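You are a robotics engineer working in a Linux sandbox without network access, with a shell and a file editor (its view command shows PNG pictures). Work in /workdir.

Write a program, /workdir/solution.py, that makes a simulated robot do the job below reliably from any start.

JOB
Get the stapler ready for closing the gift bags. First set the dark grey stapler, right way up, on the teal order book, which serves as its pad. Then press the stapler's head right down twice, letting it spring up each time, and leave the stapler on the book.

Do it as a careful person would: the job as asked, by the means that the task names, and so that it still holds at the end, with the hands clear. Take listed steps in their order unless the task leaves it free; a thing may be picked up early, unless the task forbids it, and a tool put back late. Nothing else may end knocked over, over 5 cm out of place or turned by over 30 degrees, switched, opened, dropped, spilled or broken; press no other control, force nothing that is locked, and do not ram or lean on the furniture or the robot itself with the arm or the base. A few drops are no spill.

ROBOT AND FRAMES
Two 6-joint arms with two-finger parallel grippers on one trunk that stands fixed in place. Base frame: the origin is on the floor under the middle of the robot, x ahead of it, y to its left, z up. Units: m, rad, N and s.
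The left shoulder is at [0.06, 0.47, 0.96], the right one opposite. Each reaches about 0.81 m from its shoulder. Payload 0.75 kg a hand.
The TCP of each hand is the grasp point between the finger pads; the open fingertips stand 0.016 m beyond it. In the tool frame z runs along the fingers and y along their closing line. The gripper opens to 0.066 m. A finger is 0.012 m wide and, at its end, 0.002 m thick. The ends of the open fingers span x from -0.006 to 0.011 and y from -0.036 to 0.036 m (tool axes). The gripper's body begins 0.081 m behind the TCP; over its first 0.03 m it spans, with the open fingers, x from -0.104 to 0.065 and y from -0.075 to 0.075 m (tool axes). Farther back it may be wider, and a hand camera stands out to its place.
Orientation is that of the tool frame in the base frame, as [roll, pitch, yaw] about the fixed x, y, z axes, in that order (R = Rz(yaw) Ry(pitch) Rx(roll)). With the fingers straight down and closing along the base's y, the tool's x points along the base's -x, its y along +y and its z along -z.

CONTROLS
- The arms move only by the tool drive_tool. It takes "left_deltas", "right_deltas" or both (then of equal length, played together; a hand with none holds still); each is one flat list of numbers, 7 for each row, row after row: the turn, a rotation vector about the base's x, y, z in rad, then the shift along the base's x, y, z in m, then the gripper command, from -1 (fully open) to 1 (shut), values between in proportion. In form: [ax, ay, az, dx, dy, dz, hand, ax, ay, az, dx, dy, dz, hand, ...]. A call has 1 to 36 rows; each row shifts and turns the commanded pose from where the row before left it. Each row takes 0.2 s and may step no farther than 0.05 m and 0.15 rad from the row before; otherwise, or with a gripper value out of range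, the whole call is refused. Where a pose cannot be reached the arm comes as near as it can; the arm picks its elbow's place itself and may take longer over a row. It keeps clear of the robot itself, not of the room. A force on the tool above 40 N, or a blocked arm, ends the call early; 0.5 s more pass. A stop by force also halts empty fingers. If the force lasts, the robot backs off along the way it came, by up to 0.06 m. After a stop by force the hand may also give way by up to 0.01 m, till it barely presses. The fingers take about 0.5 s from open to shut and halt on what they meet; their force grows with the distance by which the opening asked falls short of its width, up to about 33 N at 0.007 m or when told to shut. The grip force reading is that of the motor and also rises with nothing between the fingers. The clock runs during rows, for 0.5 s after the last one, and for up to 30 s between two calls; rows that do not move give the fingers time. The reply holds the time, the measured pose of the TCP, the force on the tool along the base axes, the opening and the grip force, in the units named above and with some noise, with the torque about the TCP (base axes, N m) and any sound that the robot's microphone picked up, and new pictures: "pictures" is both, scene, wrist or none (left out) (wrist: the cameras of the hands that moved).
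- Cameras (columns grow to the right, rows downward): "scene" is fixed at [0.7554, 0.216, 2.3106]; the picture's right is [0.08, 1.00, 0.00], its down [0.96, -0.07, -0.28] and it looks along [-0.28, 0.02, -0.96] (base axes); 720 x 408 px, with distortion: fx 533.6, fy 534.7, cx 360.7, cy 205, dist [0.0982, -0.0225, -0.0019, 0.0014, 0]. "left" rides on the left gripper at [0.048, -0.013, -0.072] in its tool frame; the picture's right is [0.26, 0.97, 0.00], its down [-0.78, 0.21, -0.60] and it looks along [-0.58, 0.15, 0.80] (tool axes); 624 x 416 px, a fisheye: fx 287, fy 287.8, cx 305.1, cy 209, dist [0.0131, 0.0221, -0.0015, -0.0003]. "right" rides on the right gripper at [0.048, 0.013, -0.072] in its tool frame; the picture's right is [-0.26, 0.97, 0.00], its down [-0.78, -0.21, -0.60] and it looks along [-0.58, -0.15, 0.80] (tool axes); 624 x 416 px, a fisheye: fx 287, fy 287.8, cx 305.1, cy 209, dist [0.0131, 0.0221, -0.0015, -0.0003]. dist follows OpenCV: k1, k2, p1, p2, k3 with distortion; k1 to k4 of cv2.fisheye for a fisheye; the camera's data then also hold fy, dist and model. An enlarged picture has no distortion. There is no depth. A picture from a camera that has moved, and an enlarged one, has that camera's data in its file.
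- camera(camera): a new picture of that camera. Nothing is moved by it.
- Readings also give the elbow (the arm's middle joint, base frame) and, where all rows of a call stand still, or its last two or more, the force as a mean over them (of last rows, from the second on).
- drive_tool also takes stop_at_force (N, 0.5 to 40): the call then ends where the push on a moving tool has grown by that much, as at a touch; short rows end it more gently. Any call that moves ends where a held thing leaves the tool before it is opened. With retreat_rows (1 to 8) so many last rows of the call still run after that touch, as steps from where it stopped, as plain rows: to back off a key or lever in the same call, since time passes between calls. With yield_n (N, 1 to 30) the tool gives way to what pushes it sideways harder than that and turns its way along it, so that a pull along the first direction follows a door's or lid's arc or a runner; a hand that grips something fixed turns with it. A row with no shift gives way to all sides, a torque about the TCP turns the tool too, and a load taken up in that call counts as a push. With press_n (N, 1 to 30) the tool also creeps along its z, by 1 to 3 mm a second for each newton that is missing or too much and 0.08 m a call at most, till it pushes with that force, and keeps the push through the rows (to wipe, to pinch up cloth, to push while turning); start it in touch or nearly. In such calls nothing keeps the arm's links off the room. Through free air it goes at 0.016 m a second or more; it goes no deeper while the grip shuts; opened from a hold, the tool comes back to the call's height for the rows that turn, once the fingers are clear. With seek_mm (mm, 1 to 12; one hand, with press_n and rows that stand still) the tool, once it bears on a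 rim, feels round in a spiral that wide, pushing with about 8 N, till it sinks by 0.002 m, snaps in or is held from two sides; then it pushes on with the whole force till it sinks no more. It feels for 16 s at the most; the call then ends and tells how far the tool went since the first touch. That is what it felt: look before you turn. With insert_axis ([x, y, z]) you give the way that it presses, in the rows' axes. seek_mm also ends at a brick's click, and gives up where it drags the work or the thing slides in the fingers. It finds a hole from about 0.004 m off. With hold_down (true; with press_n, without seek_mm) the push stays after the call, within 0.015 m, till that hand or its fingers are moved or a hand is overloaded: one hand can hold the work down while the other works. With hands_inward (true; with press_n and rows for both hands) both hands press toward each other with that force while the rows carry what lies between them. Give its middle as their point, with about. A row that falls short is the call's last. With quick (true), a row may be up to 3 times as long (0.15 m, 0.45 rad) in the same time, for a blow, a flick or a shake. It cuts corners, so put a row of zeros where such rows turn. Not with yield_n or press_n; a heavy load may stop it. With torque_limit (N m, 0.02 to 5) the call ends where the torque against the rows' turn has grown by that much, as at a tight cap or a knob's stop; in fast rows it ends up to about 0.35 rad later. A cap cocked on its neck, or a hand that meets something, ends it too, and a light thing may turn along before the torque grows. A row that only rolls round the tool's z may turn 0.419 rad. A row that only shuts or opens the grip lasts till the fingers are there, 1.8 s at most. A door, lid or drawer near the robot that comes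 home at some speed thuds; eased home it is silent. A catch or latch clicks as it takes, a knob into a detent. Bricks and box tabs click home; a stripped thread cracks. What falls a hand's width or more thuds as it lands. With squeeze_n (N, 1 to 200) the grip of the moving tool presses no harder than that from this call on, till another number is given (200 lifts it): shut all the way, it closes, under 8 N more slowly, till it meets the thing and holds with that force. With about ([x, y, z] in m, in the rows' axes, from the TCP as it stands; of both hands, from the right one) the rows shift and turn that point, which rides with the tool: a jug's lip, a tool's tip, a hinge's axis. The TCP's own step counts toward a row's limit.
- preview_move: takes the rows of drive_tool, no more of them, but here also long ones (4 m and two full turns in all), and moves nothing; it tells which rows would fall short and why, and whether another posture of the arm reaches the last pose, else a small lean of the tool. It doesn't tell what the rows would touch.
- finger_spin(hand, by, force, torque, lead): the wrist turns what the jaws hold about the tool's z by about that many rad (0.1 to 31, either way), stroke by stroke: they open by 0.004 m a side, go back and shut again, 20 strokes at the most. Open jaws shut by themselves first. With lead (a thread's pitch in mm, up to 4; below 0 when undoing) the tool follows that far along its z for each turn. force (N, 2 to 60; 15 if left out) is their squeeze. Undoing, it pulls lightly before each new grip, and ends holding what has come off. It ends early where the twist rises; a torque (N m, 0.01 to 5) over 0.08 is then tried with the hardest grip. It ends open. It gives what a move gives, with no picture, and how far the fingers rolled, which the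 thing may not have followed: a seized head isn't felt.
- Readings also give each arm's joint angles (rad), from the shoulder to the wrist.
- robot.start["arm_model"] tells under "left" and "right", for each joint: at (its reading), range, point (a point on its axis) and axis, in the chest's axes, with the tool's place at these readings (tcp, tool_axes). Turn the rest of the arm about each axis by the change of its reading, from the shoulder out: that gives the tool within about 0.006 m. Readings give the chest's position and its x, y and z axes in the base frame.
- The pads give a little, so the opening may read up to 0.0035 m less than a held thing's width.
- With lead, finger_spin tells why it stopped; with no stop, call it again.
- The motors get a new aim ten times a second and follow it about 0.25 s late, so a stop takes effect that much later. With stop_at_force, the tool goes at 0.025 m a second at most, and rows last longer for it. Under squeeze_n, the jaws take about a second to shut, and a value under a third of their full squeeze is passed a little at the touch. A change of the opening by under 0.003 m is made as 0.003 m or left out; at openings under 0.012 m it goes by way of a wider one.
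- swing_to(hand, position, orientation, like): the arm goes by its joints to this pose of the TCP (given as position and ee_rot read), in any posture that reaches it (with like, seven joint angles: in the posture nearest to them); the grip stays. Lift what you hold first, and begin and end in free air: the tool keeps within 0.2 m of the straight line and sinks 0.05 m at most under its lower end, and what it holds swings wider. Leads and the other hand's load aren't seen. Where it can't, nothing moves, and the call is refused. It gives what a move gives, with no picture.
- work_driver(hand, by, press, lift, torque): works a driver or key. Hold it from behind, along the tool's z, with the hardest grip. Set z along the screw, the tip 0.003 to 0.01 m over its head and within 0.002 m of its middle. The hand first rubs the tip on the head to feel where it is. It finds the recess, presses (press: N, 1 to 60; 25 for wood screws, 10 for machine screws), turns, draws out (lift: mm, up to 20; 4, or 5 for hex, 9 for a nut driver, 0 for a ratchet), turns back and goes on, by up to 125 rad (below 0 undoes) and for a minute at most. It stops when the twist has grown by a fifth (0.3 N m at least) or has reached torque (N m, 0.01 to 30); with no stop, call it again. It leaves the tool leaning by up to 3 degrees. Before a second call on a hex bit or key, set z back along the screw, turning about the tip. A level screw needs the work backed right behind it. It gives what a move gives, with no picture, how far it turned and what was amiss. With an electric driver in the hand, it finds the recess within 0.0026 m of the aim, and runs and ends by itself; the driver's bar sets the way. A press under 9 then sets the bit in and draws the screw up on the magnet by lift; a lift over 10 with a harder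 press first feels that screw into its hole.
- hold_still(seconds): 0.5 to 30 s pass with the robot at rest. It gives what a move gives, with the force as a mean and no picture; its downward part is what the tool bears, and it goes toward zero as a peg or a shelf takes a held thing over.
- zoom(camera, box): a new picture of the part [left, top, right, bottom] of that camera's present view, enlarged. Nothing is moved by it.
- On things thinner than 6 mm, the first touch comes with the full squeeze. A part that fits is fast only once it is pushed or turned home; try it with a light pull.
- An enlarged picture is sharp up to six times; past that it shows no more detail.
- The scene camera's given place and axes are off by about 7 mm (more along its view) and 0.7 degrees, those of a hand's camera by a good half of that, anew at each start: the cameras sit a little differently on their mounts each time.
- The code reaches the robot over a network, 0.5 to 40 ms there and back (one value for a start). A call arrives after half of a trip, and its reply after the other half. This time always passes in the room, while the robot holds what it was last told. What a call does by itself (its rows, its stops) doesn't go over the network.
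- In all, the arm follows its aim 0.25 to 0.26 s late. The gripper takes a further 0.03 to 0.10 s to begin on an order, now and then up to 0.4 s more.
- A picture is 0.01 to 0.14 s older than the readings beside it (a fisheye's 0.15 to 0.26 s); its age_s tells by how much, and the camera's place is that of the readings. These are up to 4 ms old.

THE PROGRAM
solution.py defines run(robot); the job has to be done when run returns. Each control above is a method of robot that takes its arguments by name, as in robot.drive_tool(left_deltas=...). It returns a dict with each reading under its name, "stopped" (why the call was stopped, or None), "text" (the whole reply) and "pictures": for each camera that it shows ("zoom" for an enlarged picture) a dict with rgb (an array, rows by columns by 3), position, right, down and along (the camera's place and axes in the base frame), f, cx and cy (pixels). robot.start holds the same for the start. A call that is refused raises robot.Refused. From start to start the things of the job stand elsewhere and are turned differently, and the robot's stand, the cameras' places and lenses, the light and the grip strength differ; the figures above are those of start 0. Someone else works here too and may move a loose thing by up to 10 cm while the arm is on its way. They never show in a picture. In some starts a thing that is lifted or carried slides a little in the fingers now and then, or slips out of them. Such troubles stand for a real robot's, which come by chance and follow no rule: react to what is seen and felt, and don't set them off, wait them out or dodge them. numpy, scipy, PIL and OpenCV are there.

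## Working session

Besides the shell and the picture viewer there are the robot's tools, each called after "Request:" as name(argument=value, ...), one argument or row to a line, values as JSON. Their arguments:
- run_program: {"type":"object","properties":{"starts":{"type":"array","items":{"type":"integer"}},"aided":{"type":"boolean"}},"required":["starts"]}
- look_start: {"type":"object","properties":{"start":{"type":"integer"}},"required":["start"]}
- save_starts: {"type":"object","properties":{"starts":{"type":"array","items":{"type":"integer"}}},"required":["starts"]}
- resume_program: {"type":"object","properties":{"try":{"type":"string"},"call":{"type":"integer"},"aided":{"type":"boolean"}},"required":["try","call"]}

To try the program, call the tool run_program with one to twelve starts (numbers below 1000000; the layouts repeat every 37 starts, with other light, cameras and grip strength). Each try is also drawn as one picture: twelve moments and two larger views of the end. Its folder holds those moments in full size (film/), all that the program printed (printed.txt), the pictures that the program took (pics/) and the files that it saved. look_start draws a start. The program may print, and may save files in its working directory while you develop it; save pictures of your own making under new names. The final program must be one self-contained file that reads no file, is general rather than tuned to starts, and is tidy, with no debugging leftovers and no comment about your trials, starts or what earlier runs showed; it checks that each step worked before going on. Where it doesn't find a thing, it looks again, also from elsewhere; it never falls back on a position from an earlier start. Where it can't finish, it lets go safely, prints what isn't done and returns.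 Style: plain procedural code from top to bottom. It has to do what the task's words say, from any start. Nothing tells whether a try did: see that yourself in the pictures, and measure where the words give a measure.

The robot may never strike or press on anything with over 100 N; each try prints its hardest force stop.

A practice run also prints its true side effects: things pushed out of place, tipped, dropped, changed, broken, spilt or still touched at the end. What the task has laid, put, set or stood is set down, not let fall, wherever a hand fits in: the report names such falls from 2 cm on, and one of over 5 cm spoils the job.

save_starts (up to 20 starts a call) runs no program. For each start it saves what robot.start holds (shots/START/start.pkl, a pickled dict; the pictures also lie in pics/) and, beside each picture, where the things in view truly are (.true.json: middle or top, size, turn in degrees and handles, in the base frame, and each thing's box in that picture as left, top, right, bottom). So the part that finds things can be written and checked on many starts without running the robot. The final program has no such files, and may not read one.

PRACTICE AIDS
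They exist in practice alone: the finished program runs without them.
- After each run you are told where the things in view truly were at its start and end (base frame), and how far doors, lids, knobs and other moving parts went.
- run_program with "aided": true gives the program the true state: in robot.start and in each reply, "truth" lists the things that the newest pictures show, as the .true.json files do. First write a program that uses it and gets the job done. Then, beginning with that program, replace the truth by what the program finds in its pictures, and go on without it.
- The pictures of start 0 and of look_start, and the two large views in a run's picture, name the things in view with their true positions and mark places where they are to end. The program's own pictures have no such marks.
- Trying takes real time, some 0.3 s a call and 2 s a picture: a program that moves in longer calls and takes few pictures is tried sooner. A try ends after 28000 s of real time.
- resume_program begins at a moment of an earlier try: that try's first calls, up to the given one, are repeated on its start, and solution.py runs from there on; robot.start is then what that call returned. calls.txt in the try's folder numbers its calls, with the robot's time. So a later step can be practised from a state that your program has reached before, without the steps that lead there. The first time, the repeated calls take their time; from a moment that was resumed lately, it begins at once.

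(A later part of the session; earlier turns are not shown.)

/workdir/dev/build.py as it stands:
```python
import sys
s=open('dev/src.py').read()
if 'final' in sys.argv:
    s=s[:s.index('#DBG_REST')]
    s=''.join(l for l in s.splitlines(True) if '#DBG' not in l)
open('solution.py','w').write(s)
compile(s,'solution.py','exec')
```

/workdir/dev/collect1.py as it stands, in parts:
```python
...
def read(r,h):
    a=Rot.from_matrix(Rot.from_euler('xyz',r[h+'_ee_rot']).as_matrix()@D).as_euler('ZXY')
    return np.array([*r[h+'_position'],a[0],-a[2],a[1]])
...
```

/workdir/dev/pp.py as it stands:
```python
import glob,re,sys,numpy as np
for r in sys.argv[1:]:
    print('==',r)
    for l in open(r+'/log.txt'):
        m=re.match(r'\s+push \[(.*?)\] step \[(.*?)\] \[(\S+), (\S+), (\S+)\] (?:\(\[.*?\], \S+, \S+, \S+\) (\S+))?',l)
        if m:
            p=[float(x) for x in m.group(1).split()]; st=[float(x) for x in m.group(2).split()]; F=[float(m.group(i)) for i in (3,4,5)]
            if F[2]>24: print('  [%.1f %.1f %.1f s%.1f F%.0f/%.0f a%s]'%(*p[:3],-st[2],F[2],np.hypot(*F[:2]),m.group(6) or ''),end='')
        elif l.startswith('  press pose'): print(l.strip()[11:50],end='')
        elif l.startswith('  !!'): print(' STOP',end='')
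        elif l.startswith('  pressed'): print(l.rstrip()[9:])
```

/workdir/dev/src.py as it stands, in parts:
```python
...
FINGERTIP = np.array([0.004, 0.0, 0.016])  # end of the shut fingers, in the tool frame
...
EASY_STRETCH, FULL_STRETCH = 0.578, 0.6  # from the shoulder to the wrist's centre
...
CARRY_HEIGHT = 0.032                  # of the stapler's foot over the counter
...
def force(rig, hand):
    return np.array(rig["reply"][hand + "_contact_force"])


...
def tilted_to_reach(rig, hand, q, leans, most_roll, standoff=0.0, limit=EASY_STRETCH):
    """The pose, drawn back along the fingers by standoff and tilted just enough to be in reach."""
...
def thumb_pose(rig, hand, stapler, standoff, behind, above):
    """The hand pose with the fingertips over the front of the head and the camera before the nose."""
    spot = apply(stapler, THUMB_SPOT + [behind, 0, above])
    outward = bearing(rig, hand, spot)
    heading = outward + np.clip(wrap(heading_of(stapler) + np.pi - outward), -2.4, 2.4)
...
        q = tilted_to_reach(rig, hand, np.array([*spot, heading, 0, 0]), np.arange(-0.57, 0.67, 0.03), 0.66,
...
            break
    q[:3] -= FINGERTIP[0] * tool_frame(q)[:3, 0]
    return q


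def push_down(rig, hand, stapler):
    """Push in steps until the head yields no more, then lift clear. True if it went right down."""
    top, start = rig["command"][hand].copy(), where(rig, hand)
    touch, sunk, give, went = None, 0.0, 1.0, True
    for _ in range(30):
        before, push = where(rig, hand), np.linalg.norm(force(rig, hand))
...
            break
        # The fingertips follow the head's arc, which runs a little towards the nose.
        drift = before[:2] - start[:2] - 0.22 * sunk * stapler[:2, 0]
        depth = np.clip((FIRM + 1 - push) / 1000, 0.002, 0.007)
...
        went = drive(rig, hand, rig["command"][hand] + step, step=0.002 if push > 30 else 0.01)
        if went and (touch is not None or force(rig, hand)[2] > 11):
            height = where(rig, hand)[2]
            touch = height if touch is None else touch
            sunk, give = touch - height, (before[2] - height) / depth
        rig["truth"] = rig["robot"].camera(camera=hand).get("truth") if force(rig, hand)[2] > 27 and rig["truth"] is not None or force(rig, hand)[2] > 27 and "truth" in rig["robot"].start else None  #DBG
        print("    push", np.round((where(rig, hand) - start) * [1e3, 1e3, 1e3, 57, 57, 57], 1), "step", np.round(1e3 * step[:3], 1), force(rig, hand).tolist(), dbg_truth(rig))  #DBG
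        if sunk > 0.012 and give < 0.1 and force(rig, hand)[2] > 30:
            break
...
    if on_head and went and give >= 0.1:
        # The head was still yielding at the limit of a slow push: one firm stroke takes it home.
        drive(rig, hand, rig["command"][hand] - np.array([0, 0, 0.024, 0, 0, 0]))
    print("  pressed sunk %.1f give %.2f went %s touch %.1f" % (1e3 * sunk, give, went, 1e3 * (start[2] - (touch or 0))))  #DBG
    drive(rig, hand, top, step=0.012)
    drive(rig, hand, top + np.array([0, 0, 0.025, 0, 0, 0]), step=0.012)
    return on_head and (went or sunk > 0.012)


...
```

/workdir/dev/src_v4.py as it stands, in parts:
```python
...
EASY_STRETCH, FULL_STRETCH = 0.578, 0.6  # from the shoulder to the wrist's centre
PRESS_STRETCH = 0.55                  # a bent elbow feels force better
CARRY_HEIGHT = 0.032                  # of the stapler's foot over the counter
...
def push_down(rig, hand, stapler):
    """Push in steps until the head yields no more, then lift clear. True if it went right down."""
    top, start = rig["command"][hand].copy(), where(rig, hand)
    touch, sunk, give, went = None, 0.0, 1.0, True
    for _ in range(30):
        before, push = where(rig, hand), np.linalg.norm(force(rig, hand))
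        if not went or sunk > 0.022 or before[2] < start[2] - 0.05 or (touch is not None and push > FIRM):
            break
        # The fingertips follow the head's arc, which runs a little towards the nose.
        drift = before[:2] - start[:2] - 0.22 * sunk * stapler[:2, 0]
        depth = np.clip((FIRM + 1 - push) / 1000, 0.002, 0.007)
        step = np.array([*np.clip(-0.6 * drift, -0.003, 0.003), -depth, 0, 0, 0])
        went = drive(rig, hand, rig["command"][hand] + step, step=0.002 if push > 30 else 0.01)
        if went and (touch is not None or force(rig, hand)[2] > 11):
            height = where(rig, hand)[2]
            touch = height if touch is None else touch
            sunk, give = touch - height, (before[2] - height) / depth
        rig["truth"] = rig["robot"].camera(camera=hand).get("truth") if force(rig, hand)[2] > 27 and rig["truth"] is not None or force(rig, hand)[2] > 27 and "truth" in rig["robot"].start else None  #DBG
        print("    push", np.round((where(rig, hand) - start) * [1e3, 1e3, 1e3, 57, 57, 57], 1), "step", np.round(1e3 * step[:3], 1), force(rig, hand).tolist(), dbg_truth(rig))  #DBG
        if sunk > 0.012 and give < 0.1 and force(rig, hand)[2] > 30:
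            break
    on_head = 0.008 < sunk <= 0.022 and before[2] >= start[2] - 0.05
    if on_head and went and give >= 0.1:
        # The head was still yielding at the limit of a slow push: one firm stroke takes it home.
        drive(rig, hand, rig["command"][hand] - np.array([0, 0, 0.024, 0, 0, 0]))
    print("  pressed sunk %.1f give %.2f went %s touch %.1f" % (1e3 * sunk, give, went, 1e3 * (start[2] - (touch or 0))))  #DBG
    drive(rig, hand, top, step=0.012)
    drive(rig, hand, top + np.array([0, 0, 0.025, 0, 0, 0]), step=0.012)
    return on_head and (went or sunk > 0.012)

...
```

Request:
run_program(
  starts=[72,46,48],
  aided=true,
)

```text
start 72: the program ran to its end; ended at 115 s after 117 calls; force stops 2, the hardest at 45 N; side effects: none; picture: runs/019_start72/film.png
truly, at the start (base frame, m): dark grey stapler middle [0.343, 0.141, 0.937], turned 19.0 degrees; teal order book middle [0.415, -0.082, 0.924], turned 21.0 degrees; stapler head middle [0.344, 0.137, 0.952], turned to -0.0 degrees (shut 0.0, open 8.0); toy car middle [0.58, -0.12, 0.951], turned -70.0 degrees; pack of cards middle [0.59, 0.0, 0.929], turned -98.0 degrees
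truly, at the end (base frame, m): dark grey stapler middle [0.412, -0.079, 0.946], turned 16.0 degrees; teal order book middle [0.415, -0.082, 0.924], turned 21.0 degrees; stapler head middle [0.413, -0.082, 0.961], turned to -0.0 degrees (shut 0.0, open 8.0); wrapping paper sheet middle [0.575, 0.612, 0.921], its own corners [[0.325, 0.914, 0.92], [0.346, 0.294, 0.92], [0.825, 0.31, 0.92], [0.805, 0.93, 0.921]], 100% lying open; wrapping paper sheet middle [0.585, 0.644, 0.921], its own corners [[0.333, 0.945, 0.92], [0.357, 0.326, 0.925], [0.836, 0.344, 0.92], [0.813, 0.963, 0.921]], 100% lying open; wrapping paper sheet middle [0.556, 0.713, 0.92], its own corners [[0.354, 0.999, 0.92], [0.283, 0.494, 0.923], [0.758, 0.427, 0.92], [0.829, 0.932, 0.92]], 100% lying open; wrapping paper sheet middle [0.609, 0.708, 0.92], its own corners [[0.422, 1.046, 0.923], [0.322, 0.449, 0.92], [0.796, 0.37, 0.92], [0.895, 0.967, 0.92]], 100% lying open
truly, parts that move: stapler head turns from 0 (shut) to 8 (open) degrees: -0 at the start, -0 to 8 on the way, -0 at the end
Done: the stapler stands on the book and its head was pressed twice.

start 46: the program ran to its end; ended at 158 s after 164 calls; force stops 1, the hardest at 43 N; side effects: none; picture: runs/019_start46/film.png
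truly, at the start (base frame, m): dark grey stapler middle [0.483, 0.162, 0.937], turned 61.0 degrees; teal order book middle [0.513, -0.061, 0.924], turned -80.0 degrees; stapler head middle [0.486, 0.16, 0.952], turned to -0.0 degrees (shut 0.0, open 8.0); toy car middle [0.68, -0.17, 0.951], turned -70.0 degrees; pack of cards middle [0.69, -0.05, 0.929], turned -98.0 degrees
truly, at the end (base frame, m): dark grey stapler middle [0.516, -0.058, 0.946], turned -81.0 degrees; teal order book middle [0.513, -0.061, 0.924], turned -80.0 degrees; stapler head middle [0.512, -0.058, 0.961], turned to -0.0 degrees (shut 0.0, open 8.0)
truly, parts that move: stapler head turns from 0 (shut) to 8 (open) degrees: -0 at the start, -0 to 8 on the way, -0 at the end; top counter unit drawer slides from 0 (shut) to 455 (open) mm: 0 at the start, 0 to 0 on the way, 0 at the end
Done: the stapler stands on the book and its head was pressed twice.

start 48: the program ran to its end; ended at 150 s after 159 calls; force stops 1, the hardest at 43 N; side effects: none; picture: runs/019_start48/film.png
truly, at the start (base frame, m): dark grey stapler middle [0.466, 0.151, 0.937], turned 28.0 degrees; teal order book middle [0.473, -0.044, 0.924], turned -24.0 degrees; stapler head middle [0.468, 0.148, 0.952], turned to -0.0 degrees (shut 0.0, open 8.0); toy car middle [0.63, -0.07, 0.951], turned -70.0 degrees; pack of cards middle [0.64, 0.05, 0.929], turned -98.0 degrees
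truly, at the end (base frame, m): dark grey stapler middle [0.484, -0.042, 0.946], turned -25.0 degrees; teal order book middle [0.473, -0.044, 0.924], turned -24.0 degrees; stapler head middle [0.482, -0.045, 0.961], turned to -0.0 degrees (shut 0.0, open 8.0); wrapping paper sheet middle [0.625, 0.662, 0.921], its own corners [[0.375, 0.964, 0.92], [0.396, 0.344, 0.92], [0.875, 0.36, 0.92], [0.855, 0.98, 0.921]], 100% lying open
truly, parts that move: stapler head turns from 0 (shut) to 8 (open) degrees: -0 at the start, -0 to 8 on the way, -0 at the end; top counter unit drawer slides from 0 (shut) to 455 (open) mm: 0 at the start, 0 to 0 on the way, 0 at the end
Done: the stapler stands on the book and its head was pressed twice.
```

```bash
cd /workdir && python3 dev/pp.py runs/019_*; python3 dev/sm.py runs/019_* | sed 's/\[.stopped in row[^|]*/ST /g' | cut -c1-1100
```

```text
== runs/019_start46
right [ 9. 30. 16.] 0.5022454415369739  [0.3 0.6 -25.0 s7.0 F24/14 a]  [-0.4 0.5 -27.0 s7.0 F27/16 a]  [-0.7 0.3 -29.4 s6.6 F28/17 a7.0]  [-1.1 0.2 -31.0 s4.6 F30/20 a7.6]  [-1.5 0.4 -31.9 s2.0 F32/20 a8.0] STOP sunk 18.1 give 0.45 went True touch 13.8
right [ 8. 29. 17.] 0.5015889575092807  [-0.2 0.2 -25.8 s7.0 F28/11 a6.1]  [-0.6 0.3 -28.4 s7.0 F31/12 a7.3]  [-0.5 0.5 -30.0 s5.0 F32/14 a8.0]  [-0.7 0.4 -30.0 s2.9 F33/19 a8.0] sunk 17.7 give 0.00 went True touch 12.3
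== runs/019_start48
right [ 66.  29. -12.] 0.50225187894215  [-0.1 1.1 -32.6 s7.0 F26/15 a]  [-0.4 0.6 -35.5 s7.0 F27/18 a]  [-0.5 0.1 -37.0 s5.7 F30/20 a8.0]  [-0.8 -0.8 -37.2 s2.0 F31/24 a8.0] STOP sunk 18.1 give 0.10 went True touch 19.1
right [66. 33. -8.] 0.5012093862840561  [-0.1 0.5 -31.7 s7.0 F25/10 a]  [0.1 0.5 -34.3 s7.0 F28/10 a6.6]  [-0.3 0.4 -36.8 s7.0 F30/16 a7.7]  [-0.6 0.2 -37.7 s4.6 F30/20 a8.0]  [-0.5 0.1 -37.8 s2.6 F31/19 a8.0] sunk 18.2 give 0.04 went True touch 19.6
== runs/019_start72
right [110.  10. -21.] 0.49829091130982  [3.3 -0.7 -23.2 s7.0 F27/12 a4.6]  [3.4 -0.9 -25.6 s7.0 F28/14 a5.7]  [3.3 -1.4 -28.5 s6.5 F32/16 a7.0]  [3.2 -1.5 -29.2 s2.9 F33/20 a7.3] STOP sunk 14.9 give 0.24 went True touch 14.3
right [110.  15. -17.] 0.49960748965302  [2.4 -0.5 -23.0 s7.0 F26/11 a]  [2.5 -0.9 -25.7 s7.0 F30/11 a5.9]  [2.3 -1.4 -28.4 s6.2 F32/12 a7.0]  [2.5 -1.4 -29.8 s4.1 F33/13 a7.7]  [2.6 -1.6 -30.4 s2.4 F34/16 a8.0] STOP sunk 14.2 give 0.25 went True touch 16.2
== 019_start46
   M-236.9 | G[-29. 11. -0.] 0.515 | v009 held 2,-1,-0,-1,0,-0 sh0.99 n129  ('5', '0.948') | pl[('0', '0.92')]0.0261 | M-174.0 | G[74. 34. 0.] 0.562 | pl[('0', '0.929')]0.0285 | M16.4 | !! 119.7  F | P 18.1 give 0.45 touch 13.8 ang 8.0 | P 17.7 give 0.00 touch 12.3 ang 8.0 | M16.7
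== 019_start48
   M-141.8 | G[-62. 10. -0.] 0.522 | pl[('0', '0.92')]0.0284 | M-137.4 | G[91. 27. 1.] 0.546 | pl[('1', '0.929')]0.0263 | M19.2 | !! 114.3  F | P 18.1 give 0.10 touch 19.1 ang 8.0 | P 18.2 give 0.04 touch 19.6 ang 8.0 | M13.6
== 019_start72
   M-212.6 | G[-70. 35. 0.] 0.362 | pl[('0', '0.929')]0.0281 | M15.8 | !! 76.2 [ F | P 14.9 give 0.24 touch 14.3 ang 7.3 | !! 99.2 [ F | P 14.2 give 0.25 touch 16.2 ang 8.0 | M17.5
```

```bash
cd /workdir && python3 - <<'E'
s=open('dev/src.py').read()
old=s[s.index('    q = tilted_to_reach(rig, hand, np.array([*spot, heading, 0, 0])'):s.index('    q[:3] -= FINGERTIP[0]')]
new='''    for limit in PRESS_STRETCHES:
        q = tilted_to_reach(rig, hand, np.array([*spot, heading, 0, 0]), np.arange(-0.57, 0.67, 0.03), 0.66,
                            standoff + FINGERTIP[2], limit)
        if np.hypot(q[4], q[5]) < 0.56:
            break
'''
s=s.replace(old,new)
i=s.index('PRESS_STRETCH = '); j=s.index('\n',i)
s=s[:i]+'PRESS_STRETCHES = (0.5, 0.52, 0.535, 0.55)  # a bent elbow leaves more of the force for the push'+s[j:]
s=s.replace('''        step = np.array([*np.clip(-0.6 * drift, -0.003, 0.003), -depth, 0, 0, 0])
''','''        aside = np.clip(-0.6 * drift, -0.003, 0.003) * (force(rig, hand)[2] < 28)
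        step = np.array([*aside, -depth, 0, 0, 0])
''')
s=s.replace('sunk > 0.022 or','sunk > 0.026 or').replace('0.008 < sunk <= 0.022','0.008 < sunk <= 0.026')
s=s.replace('before[2] < start[2] - 0.05 or','before[2] < start[2] - 0.055 or').replace('before[2] >= start[2] - 0.05\n','before[2] >= start[2] - 0.055\n')
open('dev/src.py','w').write(s)
E
python3 dev/build.py; sed -n '/^def push_down/,/^def ready/p' dev/src.py | grep -v DBG
```

```text
def push_down(rig, hand, stapler):
    """Push in steps until the head yields no more, then lift clear. True if it went right down."""
    top, start = rig["command"][hand].copy(), where(rig, hand)
    touch, sunk, give, went = None, 0.0, 1.0, True
    for _ in range(30):
        before, push = where(rig, hand), np.linalg.norm(force(rig, hand))
        if not went or sunk > 0.026 or before[2] < start[2] - 0.055 or (touch is not None and push > FIRM):
            break
        # The fingertips follow the head's arc, which runs a little towards the nose.
        drift = before[:2] - start[:2] - 0.22 * sunk * stapler[:2, 0]
        depth = np.clip((FIRM + 1 - push) / 1000, 0.002, 0.007)
        aside = np.clip(-0.6 * drift, -0.003, 0.003) * (force(rig, hand)[2] < 28)
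        step = np.array([*aside, -depth, 0, 0, 0])
        went = drive(rig, hand, rig["command"][hand] + step, step=0.002 if push > 30 else 0.01)
        if went and (touch is not None or force(rig, hand)[2] > 11):
            height = where(rig, hand)[2]
            touch = height if touch is None else touch
            sunk, give = touch - height, (before[2] - height) / depth
        if sunk > 0.012 and give < 0.1 and force(rig, hand)[2] > 30:
            break
    on_head = 0.008 < sunk <= 0.026 and before[2] >= start[2] - 0.055
    if on_head and went and give >= 0.1:
        # The head was still yielding at the limit of a slow push: one firm stroke takes it home.
        drive(rig, hand, rig["command"][hand] - np.array([0, 0, 0.024, 0, 0, 0]))
    drive(rig, hand, top, step=0.012)
    drive(rig, hand, top + np.array([0, 0, 0.025, 0, 0, 0]), step=0.012)
    return on_head and (went or sunk > 0.012)


def ready_to_press(rig, hand, stapler, book):
```

Request:
run_program(
  starts=[72,53,59,61,62,63,65,67,70,71,73,37],
  aided=true,
)

```text
start 72: the program ran to its end; ended at 135 s after 135 calls; force stops 1, the hardest at 43 N; side effects: none; picture: runs/020_start72/film.png
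truly, at the start (base frame, m): dark grey stapler middle [0.343, 0.141, 0.937], turned 19.0 degrees; teal order book middle [0.415, -0.082, 0.924], turned 21.0 degrees; stapler head middle [0.344, 0.137, 0.952], turned to -0.0 degrees (shut 0.0, open 8.0); toy car middle [0.58, -0.12, 0.951], turned -70.0 degrees; pack of cards middle [0.59, 0.0, 0.929], turned -98.0 degrees
truly, at the end (base frame, m): dark grey stapler middle [0.409, -0.078, 0.946], turned 19.0 degrees; teal order book middle [0.415, -0.082, 0.924], turned 21.0 degrees; stapler head middle [0.41, -0.081, 0.961], turned to -0.0 degrees (shut 0.0, open 8.0); wrapping paper sheet middle [0.575, 0.612, 0.921], its own corners [[0.325, 0.914, 0.92], [0.346, 0.294, 0.92], [0.825, 0.31, 0.92], [0.805, 0.93, 0.921]], 100% lying open; wrapping paper sheet middle [0.585, 0.644, 0.921], its own corners [[0.333, 0.945, 0.92], [0.357, 0.326, 0.925], [0.836, 0.344, 0.92], [0.813, 0.963, 0.921]], 100% lying open; wrapping paper sheet middle [0.556, 0.713, 0.92], its own corners [[0.354, 0.999, 0.92], [0.283, 0.494, 0.923], [0.758, 0.427, 0.92], [0.829, 0.932, 0.92]], 100% lying open
truly, parts that move: stapler head turns from 0 (shut) to 8 (open) degrees: -0 at the start, -0 to 8 on the way, -0 at the end
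The stapler could not be taken where it had been seen; looking again.
Done: the stapler stands on the book and its head was pressed twice.

start 53: the program ran to its end; ended at 295 s after 302 calls; force stops 0; side effects: none; picture: runs/020_start53/film.png
truly, at the start (base frame, m): dark grey stapler middle [0.481, 0.113, 0.937], turned -74.0 degrees; teal order book middle [0.413, -0.13, 0.924], turned 180.0 degrees; stapler head middle [0.477, 0.112, 0.952], turned to -0.0 degrees (shut 0.0, open 8.0); wrapping paper sheet middle [0.606, 0.663, 0.92], its own corners [[0.404, 0.949, 0.92], [0.333, 0.444, 0.923], [0.808, 0.377, 0.92], [0.879, 0.882, 0.92]], 100% lying open; folded wrapping sheet middle [0.623, 0.71, 0.923], its own corners [[0.382, 0.738, 0.922], [0.38, 0.793, 0.921], [0.86, 0.807, 0.922], [0.862, 0.751, 0.922]], 47% lying open; wrapping paper sheet middle [0.635, 0.594, 0.921], its own corners [[0.383, 0.895, 0.92], [0.407, 0.276, 0.925], [0.886, 0.294, 0.92], [0.863, 0.913, 0.921]], 100% lying open; wrapping paper sheet middle [0.659, 0.658, 0.92], its own corners [[0.472, 0.996, 0.923], [0.372, 0.399, 0.92], [0.846, 0.32, 0.92], [0.945, 0.917, 0.92]], 100% lying open; wrapping paper sheet middle [0.625, 0.562, 0.921], its own corners [[0.375, 0.864, 0.92], [0.396, 0.244, 0.92], [0.875, 0.26, 0.92], [0.855, 0.88, 0.921]], 100% lying open; toy car middle [0.63, -0.17, 0.951], turned -70.0 degrees; pack of cards middle [0.64, -0.05, 0.929], turned -98.0 degrees
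truly, at the end (base frame, m): dark grey stapler middle [0.415, -0.124, 0.946], turned -180.0 degrees; teal order book middle [0.414, -0.13, 0.924], turned 180.0 degrees; stapler head middle [0.415, -0.12, 0.961], turned to -0.0 degrees (shut 0.0, open 8.0); wrapping paper sheet middle [0.625, 0.562, 0.921], its own corners [[0.375, 0.864, 0.92], [0.396, 0.244, 0.92], [0.875, 0.26, 0.92], [0.855, 0.88, 0.921]], 100% lying open; wrapping paper sheet middle [0.635, 0.594, 0.921], its own corners [[0.383, 0.895, 0.92], [0.407, 0.276, 0.925], [0.886, 0.294, 0.92], [0.863, 0.913, 0.921]], 100% lying open
truly, parts that move: stapler head turns from 0 (shut) to 8 (open) degrees: -0 at the start, -0 to 8 on the way, -0 at the end; top counter unit drawer slides from 0 (shut) to 455 (open) mm: 0 at the start, 0 to 0 on the way, 0 at the end
The head was not felt to go right down; looking again.
The head was not felt to go right down; looking again.
Done: the stapler stands on the book and its head was pressed twice.

start 59: the program ran to its end; ended at 113 s after 115 calls; force stops 0; side effects: none; picture: runs/020_start59/film.png
truly, at the start (base frame, m): dark grey stapler middle [0.566, 0.121, 0.937], turned -132.0 degrees; teal order book middle [0.415, -0.042, 0.924], turned 83.0 degrees; stapler head middle [0.563, 0.124, 0.952], turned to -0.0 degrees (shut 0.0, open 8.0); toy car middle [0.63, -0.17, 0.951], turned -70.0 degrees; pack of cards middle [0.64, -0.05, 0.929], turned -98.0 degrees
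truly, at the end (base frame, m): dark grey stapler middle [0.413, -0.043, 0.946], turned -105.0 degrees; teal order book middle [0.415, -0.042, 0.924], turned 83.0 degrees; stapler head middle [0.409, -0.042, 0.961], turned to -0.0 degrees (shut 0.0, open 8.0); wrapping paper sheet middle [0.625, 0.562, 0.921], its own corners [[0.375, 0.864, 0.92], [0.396, 0.244, 0.92], [0.875, 0.26, 0.92], [0.855, 0.88, 0.921]], 100% lying open; wrapping paper sheet middle [0.606, 0.663, 0.92], its own corners [[0.404, 0.949, 0.92], [0.333, 0.444, 0.923], [0.808, 0.377, 0.92], [0.88, 0.882, 0.92]], 100% lying open; wrapping paper sheet middle [0.635, 0.594, 0.921], its own corners [[0.383, 0.895, 0.92], [0.407, 0.276, 0.925], [0.887, 0.294, 0.92], [0.863, 0.913, 0.921]], 100% lying open
truly, parts that move: stapler head turns from 0 (shut) to 8 (open) degrees: -0 at the start, -0 to 8 on the way, -0 at the end; top counter unit drawer slides from 0 (shut) to 455 (open) mm: 0 at the start, 0 to 0 on the way, 0 at the end
Done: the stapler stands on the book and its head was pressed twice.

start 61: the program ran to its end; ended at 154 s after 161 calls; force stops 0; side effects: none; picture: runs/020_start61/film.png
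truly, at the start (base frame, m): dark grey stapler middle [0.485, 0.106, 0.937], turned 95.0 degrees; teal order book middle [0.447, -0.046, 0.924], turned 141.0 degrees; stapler head middle [0.489, 0.106, 0.952], turned to -0.0 degrees (shut 0.0, open 8.0); folded wrapping sheet middle [0.623, 0.61, 0.923], its own corners [[0.382, 0.638, 0.922], [0.38, 0.693, 0.921], [0.86, 0.707, 0.922], [0.862, 0.651, 0.922]], 47% lying open; wrapping paper sheet middle [0.606, 0.563, 0.92], its own corners [[0.404, 0.849, 0.92], [0.333, 0.344, 0.923], [0.808, 0.277, 0.92], [0.879, 0.782, 0.92]], 100% lying open; pack of cards middle [0.64, -0.15, 0.929], turned -98.0 degrees; toy car middle [0.63, -0.27, 0.951], turned -70.0 degrees; wrapping paper sheet middle [0.659, 0.558, 0.92], its own corners [[0.472, 0.896, 0.923], [0.372, 0.299, 0.92], [0.846, 0.22, 0.92], [0.945, 0.817, 0.92]], 100% lying open
truly, at the end (base frame, m): dark grey stapler middle [0.455, -0.034, 0.946], turned -40.0 degrees; teal order book middle [0.447, -0.046, 0.924], turned 141.0 degrees; stapler head middle [0.453, -0.037, 0.961], turned to -0.0 degrees (shut 0.0, open 8.0); wrapping paper sheet middle [0.606, 0.563, 0.92], its own corners [[0.404, 0.849, 0.92], [0.333, 0.344, 0.923], [0.808, 0.277, 0.92], [0.879, 0.782, 0.92]], 100% lying open; wrapping paper sheet middle [0.625, 0.462, 0.921], its own corners [[0.375, 0.764, 0.92], [0.396, 0.144, 0.92], [0.875, 0.16, 0.92], [0.855, 0.78, 0.921]], 100% lying open; folded wrapping sheet middle [0.623, 0.61, 0.923], its own corners [[0.382, 0.638, 0.922], [0.38, 0.693, 0.921], [0.86, 0.707, 0.922], [0.862, 0.651, 0.922]], 47% lying open; wrapping paper sheet middle [0.635, 0.494, 0.921], its own corners [[0.383, 0.795, 0.92], [0.407, 0.176, 0.925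], [0.886, 0.194, 0.92], [0.863, 0.813, 0.921]], 100% lying open; wrapping paper sheet middle [0.659, 0.558, 0.92], its own corners [[0.472, 0.896, 0.923], [0.372, 0.299, 0.92], [0.846, 0.22, 0.92], [0.945, 0.817, 0.92]], 100% lying open
truly, parts that move: stapler head turns from 0 (shut) to 8 (open) degrees: -0 at the start, -0 to 8 on the way, -0 at the end; top counter unit drawer slides from 0 (shut) to 455 (open) mm: 0 at the start, 0 to 0 on the way, 0 at the end
Done: the stapler stands on the book and its head was pressed twice.

start 62: the program ran to its end; ended at 366 s after 281 calls; force stops 0; side effects: stapler tipped; picture: runs/020_start62/film.png
truly, at the start (base frame, m): dark grey stapler middle [0.454, 0.102, 0.937], turned -77.0 degrees; teal order book middle [0.458, -0.066, 0.924], turned -57.0 degrees; stapler head middle [0.45, 0.101, 0.952], turned to -0.0 degrees (shut 0.0, open 8.0); pack of cards middle [0.64, -0.15, 0.929], turned -98.0 degrees; toy car middle [0.63, -0.27, 0.951], turned -70.0 degrees
truly, at the end (base frame, m): dark grey stapler middle [0.453, -0.055, 0.945], turned -51.0 degrees; teal order book middle [0.483, -0.102, 0.924], turned -55.0 degrees; stapler head middle [0.459, -0.067, 0.953], turned to -0.0 degrees (shut 0.0, open 8.0); wrapping paper sheet middle [0.606, 0.563, 0.92], its own corners [[0.404, 0.849, 0.92], [0.333, 0.344, 0.923], [0.808, 0.277, 0.92], [0.879, 0.782, 0.92]], 100% lying open; wrapping paper sheet middle [0.625, 0.462, 0.921], its own corners [[0.375, 0.764, 0.92], [0.396, 0.144, 0.92], [0.875, 0.16, 0.92], [0.855, 0.78, 0.921]], 100% lying open; folded wrapping sheet middle [0.623, 0.61, 0.923], its own corners [[0.382, 0.638, 0.922], [0.38, 0.693,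 0.921], [0.86, 0.707, 0.922], [0.862, 0.651, 0.922]], 47% lying open; wrapping paper sheet middle [0.635, 0.494, 0.921], its own corners [[0.383, 0.795, 0.92], [0.407, 0.176, 0.925], [0.886, 0.194, 0.92], [0.863, 0.813, 0.921]], 100% lying open; wrapping paper sheet middle [0.659, 0.558, 0.92], its own corners [[0.472, 0.896, 0.923], [0.372, 0.299, 0.92], [0.846, 0.22, 0.92], [0.946, 0.817, 0.92]], 100% lying open
truly, parts that move: stapler head turns from 0 (shut) to 8 (open) degrees: -0 at the start, -0 to -0 on the way, -0 at the end; top counter unit drawer slides from 0 (shut) to 455 (open) mm: 0 at the start, 0 to 0 on the way, 0 at the end
The stapler could not be taken where it had been seen; looking again.
The stapler slipped from the fingers; looking for it.
The stapler slipped from the fingers; looking for it.
The stapler could not be taken where it had been seen; looking again.
The stapler could not be taken where it had been seen; looking again.
The stapler could not be taken where it had been seen; looking again.
The stapler could not be taken where it had been seen; looking again.
The stapler could not be taken where it had been seen; looking again.
The stapler could not be taken where it had been seen; looking again.
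The stapler could not be taken where it had been seen; looking again.
The stapler could not be taken where it had been seen; looking again.
Not done: the stapler is not seen to stand on the book.
Not done: the head was pressed right down 0 of 2 times.

start 63: the program ran to its end; ended at 259 s after 250 calls; force stops 0; side effects: none; picture: runs/020_start63/film.png
truly, at the start (base frame, m): dark grey stapler middle [0.426, 0.141, 0.937], turned -143.0 degrees; teal order book middle [0.501, -0.061, 0.924], turned -35.0 degrees; stapler head middle [0.424, 0.144, 0.952], turned to -0.0 degrees (shut 0.0, open 8.0); toy car middle [0.68, -0.12, 0.951], turned -70.0 degrees
truly, at the end (base frame, m): dark grey stapler middle [0.49, -0.071, 0.946], turned 146.0 degrees; teal order book middle [0.504, -0.064, 0.924], turned -33.0 degrees; stapler head middle [0.492, -0.068, 0.961], turned to -0.0 degrees (shut 0.0, open 8.0)
truly, parts that move: stapler head turns from 0 (shut) to 8 (open) degrees: -0 at the start, -0 to 8 on the way, -0 at the end; top counter unit drawer slides from 0 (shut) to 455 (open) mm: 0 at the start, 0 to 0 on the way, 0 at the end
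The stapler could not be taken where it had been seen; looking again.
The stapler could not be taken where it had been seen; looking again.
The stapler could not be taken where it had been seen; looking again.
The stapler could not be taken where it had been seen; looking again.
Done: the stapler stands on the book and its head was pressed twice.

start 65: the program ran to its end; ended at 216 s after 220 calls; force stops 0; side effects: none; picture: runs/020_start65/film.png
truly, at the start (base frame, m): dark grey stapler middle [0.52, 0.093, 0.937], turned -142.0 degrees; teal order book middle [0.355, -0.184, 0.924], turned -5.0 degrees; stapler head middle [0.518, 0.096, 0.952], turned to -0.0 degrees (shut 0.0, open 8.0); folded wrapping sheet middle [0.573, 0.66, 0.923], its own corners [[0.332, 0.688, 0.922], [0.33, 0.743, 0.921], [0.81, 0.757, 0.922], [0.812, 0.701, 0.922]], 47% lying open; wrapping paper sheet middle [0.556, 0.613, 0.92], its own corners [[0.354, 0.899, 0.92], [0.283, 0.394, 0.923], [0.758, 0.327, 0.92], [0.829, 0.832, 0.92]], 100% lying open; wrapping paper sheet middle [0.609, 0.608, 0.92], its own corners [[0.422, 0.946, 0.923], [0.322, 0.349, 0.92], [0.796, 0.27, 0.92], [0.895, 0.867, 0.92]], 100% lying open; wrapping paper sheet middle [0.585, 0.544, 0.921], its own corners [[0.333, 0.845, 0.92], [0.357, 0.226, 0.925], [0.836, 0.244, 0.92], [0.813, 0.863, 0.921]], 100% lying open; pack of cards middle [0.59, -0.1, 0.929], turned -98.0 degrees; toy car middle [0.58, -0.22, 0.951], turned -70.0 degrees; wrapping paper sheet middle [0.575, 0.512, 0.921], its own corners [[0.325, 0.814, 0.92], [0.346, 0.194, 0.92], [0.825, 0.21, 0.92], [0.805, 0.83, 0.921]], 100% lying open
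truly, at the end (base frame, m): dark grey stapler middle [0.353, -0.18, 0.946], turned 175.0 degrees; teal order book middle [0.355, -0.184, 0.924], turned -5.0 degrees; stapler head middle [0.354, -0.176, 0.961], turned to -0.0 degrees (shut 0.0, open 8.0); wrapping paper sheet middle [0.575, 0.512, 0.921], its own corners [[0.325, 0.814, 0.92], [0.346, 0.194, 0.92], [0.825, 0.21, 0.92], [0.805, 0.83, 0.921]], 100% lying open; wrapping paper sheet middle [0.585, 0.544, 0.921], its own corners [[0.333, 0.845, 0.92], [0.357, 0.226, 0.925], [0.836, 0.244, 0.92], [0.813, 0.863, 0.921]], 100% lying open
truly, parts that move: stapler head turns from 0 (shut) to 8 (open) degrees: -0 at the start, -0 to 8 on the way, -0 at the end
The stapler could not be taken where it had been seen; looking again.
The stapler slipped from the fingers; looking for it.
The stapler slipped from the fingers; looking for it.
Done: the stapler stands on the book and its head was pressed twice.

start 67: the program ran to its end; ended at 174 s after 178 calls; force stops 2, the hardest at 42 N; side effects: none; picture: runs/020_start67/film.png
truly, at the start (base frame, m): dark grey stapler middle [0.508, 0.075, 0.937], turned -97.0 degrees; teal order book middle [0.424, -0.164, 0.924], turned 135.0 degrees; stapler head middle [0.504, 0.075, 0.952], turned to -0.0 degrees (shut 0.0, open 8.0); pack of cards middle [0.64, -0.15, 0.929], turned -98.0 degrees; toy car middle [0.63, -0.27, 0.951], turned -70.0 degrees
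truly, at the end (base frame, m): dark grey stapler middle [0.419, -0.172, 0.946], turned 134.0 degrees; teal order book middle [0.424, -0.165, 0.924], turned 135.0 degrees; stapler head middle [0.422, -0.169, 0.961], turned to -0.0 degrees (shut 0.0, open 8.0); wrapping paper sheet middle [0.606, 0.563, 0.92], its own corners [[0.404, 0.849, 0.92], [0.333, 0.344, 0.923], [0.808, 0.277, 0.92], [0.879, 0.782, 0.92]], 100% lying open; wrapping paper sheet middle [0.625, 0.462, 0.921], its own corners [[0.375, 0.764, 0.92], [0.396, 0.144, 0.92], [0.875, 0.16, 0.92], [0.855, 0.78, 0.921]], 100% lying open; folded wrapping sheet middle [0.623, 0.61, 0.923], its own corners [[0.382, 0.638, 0.922], [0.38, 0.693, 0.921], [0.86, 0.707, 0.922], [0.862, 0.651, 0.922]], 47% lying open; wrapping paper sheet middle [0.635, 0.494, 0.921], its own corners [[0.383, 0.795, 0.92], [0.407, 0.176, 0.925], [0.886, 0.194, 0.92], [0.863, 0.813, 0.921]], 100% lying open; wrapping paper sheet middle [0.659, 0.558, 0.92], its own corners [[0.472, 0.896, 0.923], [0.372, 0.299, 0.92], [0.846, 0.22, 0.92], [0.946, 0.817, 0.92]], 100% lying open
truly, parts that move: stapler head turns from 0 (shut) to 8 (open) degrees: -0 at the start, -0 to 8 on the way, -0 at the end; top counter unit drawer slides from 0 (shut) to 455 (open) mm: 0 at the start, 0 to 0 on the way, 0 at the end
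Done: the stapler stands on the book and its head was pressed twice.

start 70: the program ran to its end; ended at 173 s after 168 calls; force stops 0; side effects: none; picture: runs/020_start70/film.png
truly, at the start (base frame, m): dark grey stapler middle [0.386, 0.16, 0.937], turned 55.0 degrees; teal order book middle [0.402, -0.009, 0.924], turned -95.0 degrees; stapler head middle [0.389, 0.158, 0.952], turned to -0.0 degrees (shut 0.0, open 8.0); toy car middle [0.63, -0.17, 0.951], turned -70.0 degrees; pack of cards middle [0.64, -0.05, 0.929], turned -98.0 degrees
truly, at the end (base frame, m): dark grey stapler middle [0.405, -0.004, 0.946], turned 86.0 degrees; teal order book middle [0.402, -0.009, 0.924], turned -95.0 degrees; stapler head middle [0.409, -0.005, 0.961], turned to -0.0 degrees (shut 0.0, open 8.0); wrapping paper sheet middle [0.625, 0.562, 0.921], its own corners [[0.375, 0.864, 0.92], [0.396, 0.244, 0.92], [0.875, 0.26, 0.92], [0.855, 0.88, 0.921]], 100% lying open; wrapping paper sheet middle [0.635, 0.594, 0.921], its own corners [[0.383, 0.895, 0.92], [0.407, 0.276, 0.925], [0.887, 0.294, 0.92], [0.863, 0.913, 0.921]], 100% lying open
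truly, parts that move: stapler head turns from 0 (shut) to 8 (open) degrees: -0 at the start, -0 to 8 on the way, -0 at the end; top counter unit drawer slides from 0 (shut) to 455 (open) mm: 0 at the start, 0 to 0 on the way, 0 at the end
The stapler could not be taken where it had been seen; looking again.
Done: the stapler stands on the book and its head was pressed twice.

start 71: the program ran to its end; ended at 170 s after 161 calls; force stops 0; side effects: none; picture: runs/020_start71/film.png
truly, at the start (base frame, m): dark grey stapler middle [0.352, 0.162, 0.937], turned -59.0 degrees; teal order book middle [0.384, 0.004, 0.924], turned 70.0 degrees; stapler head middle [0.349, 0.16, 0.952], turned to -0.0 degrees (shut 0.0, open 8.0); toy car middle [0.58, -0.12, 0.951], turned -70.0 degrees; pack of cards middle [0.59, 0.0, 0.929], turned -98.0 degrees
truly, at the end (base frame, m): dark grey stapler middle [0.385, 0.006, 0.946], turned -110.0 degrees; teal order book middle [0.384, 0.004, 0.924], turned 70.0 degrees; stapler head middle [0.381, 0.008, 0.961], turned to -0.0 degrees (shut 0.0, open 8.0); wrapping paper sheet middle [0.575, 0.612, 0.921], its own corners [[0.325, 0.914, 0.92], [0.346, 0.294, 0.92], [0.825, 0.31, 0.92], [0.805, 0.93, 0.921]], 100% lying open; wrapping paper sheet middle [0.585, 0.644, 0.921], its own corners [[0.333, 0.945, 0.92], [0.357, 0.326, 0.925], [0.836, 0.344, 0.92], [0.813, 0.963, 0.921]], 100% lying open; wrapping paper sheet middle [0.556, 0.713, 0.92], its own corners [[0.354, 0.999, 0.92], [0.283, 0.494, 0.923], [0.758, 0.427, 0.92], [0.829, 0.932, 0.92]], 100% lying open; folded wrapping sheet middle [0.573, 0.76, 0.923], its own corners [[0.332, 0.788, 0.922], [0.33, 0.843, 0.921], [0.81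, 0.857, 0.922], [0.812, 0.801, 0.922]], 47% lying open; wrapping paper sheet middle [0.609, 0.708, 0.92], its own corners [[0.422, 1.046, 0.923], [0.322, 0.449, 0.92], [0.796, 0.37, 0.92], [0.895, 0.967, 0.92]], 100% lying open
truly, parts that move: stapler head turns from 0 (shut) to 8 (open) degrees: -0 at the start, -0 to 8 on the way, -0 at the end
Done: the stapler stands on the book and its head was pressed twice.

start 73: the program ran to its end; ended at 149 s after 158 calls; force stops 0; side effects: none; picture: runs/020_start73/film.png
truly, at the start (base frame, m): dark grey stapler middle [0.388, 0.179, 0.937], turned -67.0 degrees; teal order book middle [0.449, -0.115, 0.924], turned -178.0 degrees; stapler head middle [0.384, 0.177, 0.952], turned to -0.0 degrees (shut 0.0, open 8.0); toy car middle [0.63, -0.17, 0.951], turned -70.0 degrees; pack of cards middle [0.64, -0.05, 0.929], turned -98.0 degrees
truly, at the end (base frame, m): dark grey stapler middle [0.452, -0.114, 0.946], turned 2.0 degrees; teal order book middle [0.449, -0.115, 0.924], turned -177.0 degrees; stapler head middle [0.452, -0.118, 0.961], turned to -0.0 degrees (shut 0.0, open 8.0); wrapping paper sheet middle [0.625, 0.562, 0.921], its own corners [[0.375, 0.864, 0.92], [0.396, 0.244, 0.92], [0.875, 0.26, 0.92], [0.855, 0.88, 0.921]], 100% lying open; wrapping paper sheet middle [0.606, 0.663, 0.92], its own corners [[0.404, 0.949, 0.92], [0.333, 0.444, 0.923], [0.808, 0.377, 0.92], [0.88, 0.882, 0.92]], 100% lying open; wrapping paper sheet middle [0.635, 0.594, 0.921], its own corners [[0.383, 0.895, 0.92], [0.407, 0.276, 0.925], [0.887, 0.294, 0.92], [0.863, 0.913, 0.921]], 100% lying open
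truly, parts that move: stapler head turns from 0 (shut) to 8 (open) degrees: -0 at the start, -0 to 8 on the way, -0 at the end; top counter unit drawer slides from 0 (shut) to 455 (open) mm: 0 at the start, 0 to 0 on the way, 0 at the end
Done: the stapler stands on the book and its head was pressed twice.

start 37: the program ran to its end; ended at 216 s after 207 calls; force stops 0; side effects: none; picture: runs/020_start37/film.png
truly, at the start (base frame, m): dark grey stapler middle [0.5, 0.118, 0.937], turned -32.0 degrees; teal order book middle [0.414, -0.122, 0.924], turned -67.0 degrees; stapler head middle [0.498, 0.115, 0.952], turned to -0.0 degrees (shut 0.0, open 8.0); toy car middle [0.63, -0.17, 0.951], turned -70.0 degrees; pack of cards middle [0.64, -0.05, 0.929], turned -98.0 degrees
truly, at the end (base frame, m): dark grey stapler middle [0.396, -0.098, 0.946], turned -67.0 degrees; teal order book middle [0.414, -0.122, 0.924], turned -67.0 degrees; stapler head middle [0.392, -0.099, 0.961], turned to -0.0 degrees (shut 0.0, open 8.0); wrapping paper sheet middle [0.625, 0.562, 0.921], its own corners [[0.375, 0.864, 0.92], [0.396, 0.244, 0.92], [0.875, 0.26, 0.92], [0.855, 0.88, 0.921]], 100% lying open
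truly, parts that move: stapler head turns from 0 (shut) to 8 (open) degrees: -0 at the start, -0 to 8 on the way, -0 at the end; top counter unit drawer slides from 0 (shut) to 455 (open) mm: 0 at the start, 0 to 0 on the way, 0 at the end
The stapler could not be taken where it had been seen; looking again.
The stapler could not be taken where it had been seen; looking again.
The stapler could not be taken where it had been seen; looking again.
The stapler could not be taken where it had been seen; looking again.
The stapler could not be taken where it had been seen; looking again.
Done: the stapler stands on the book and its head was pressed twice.
```

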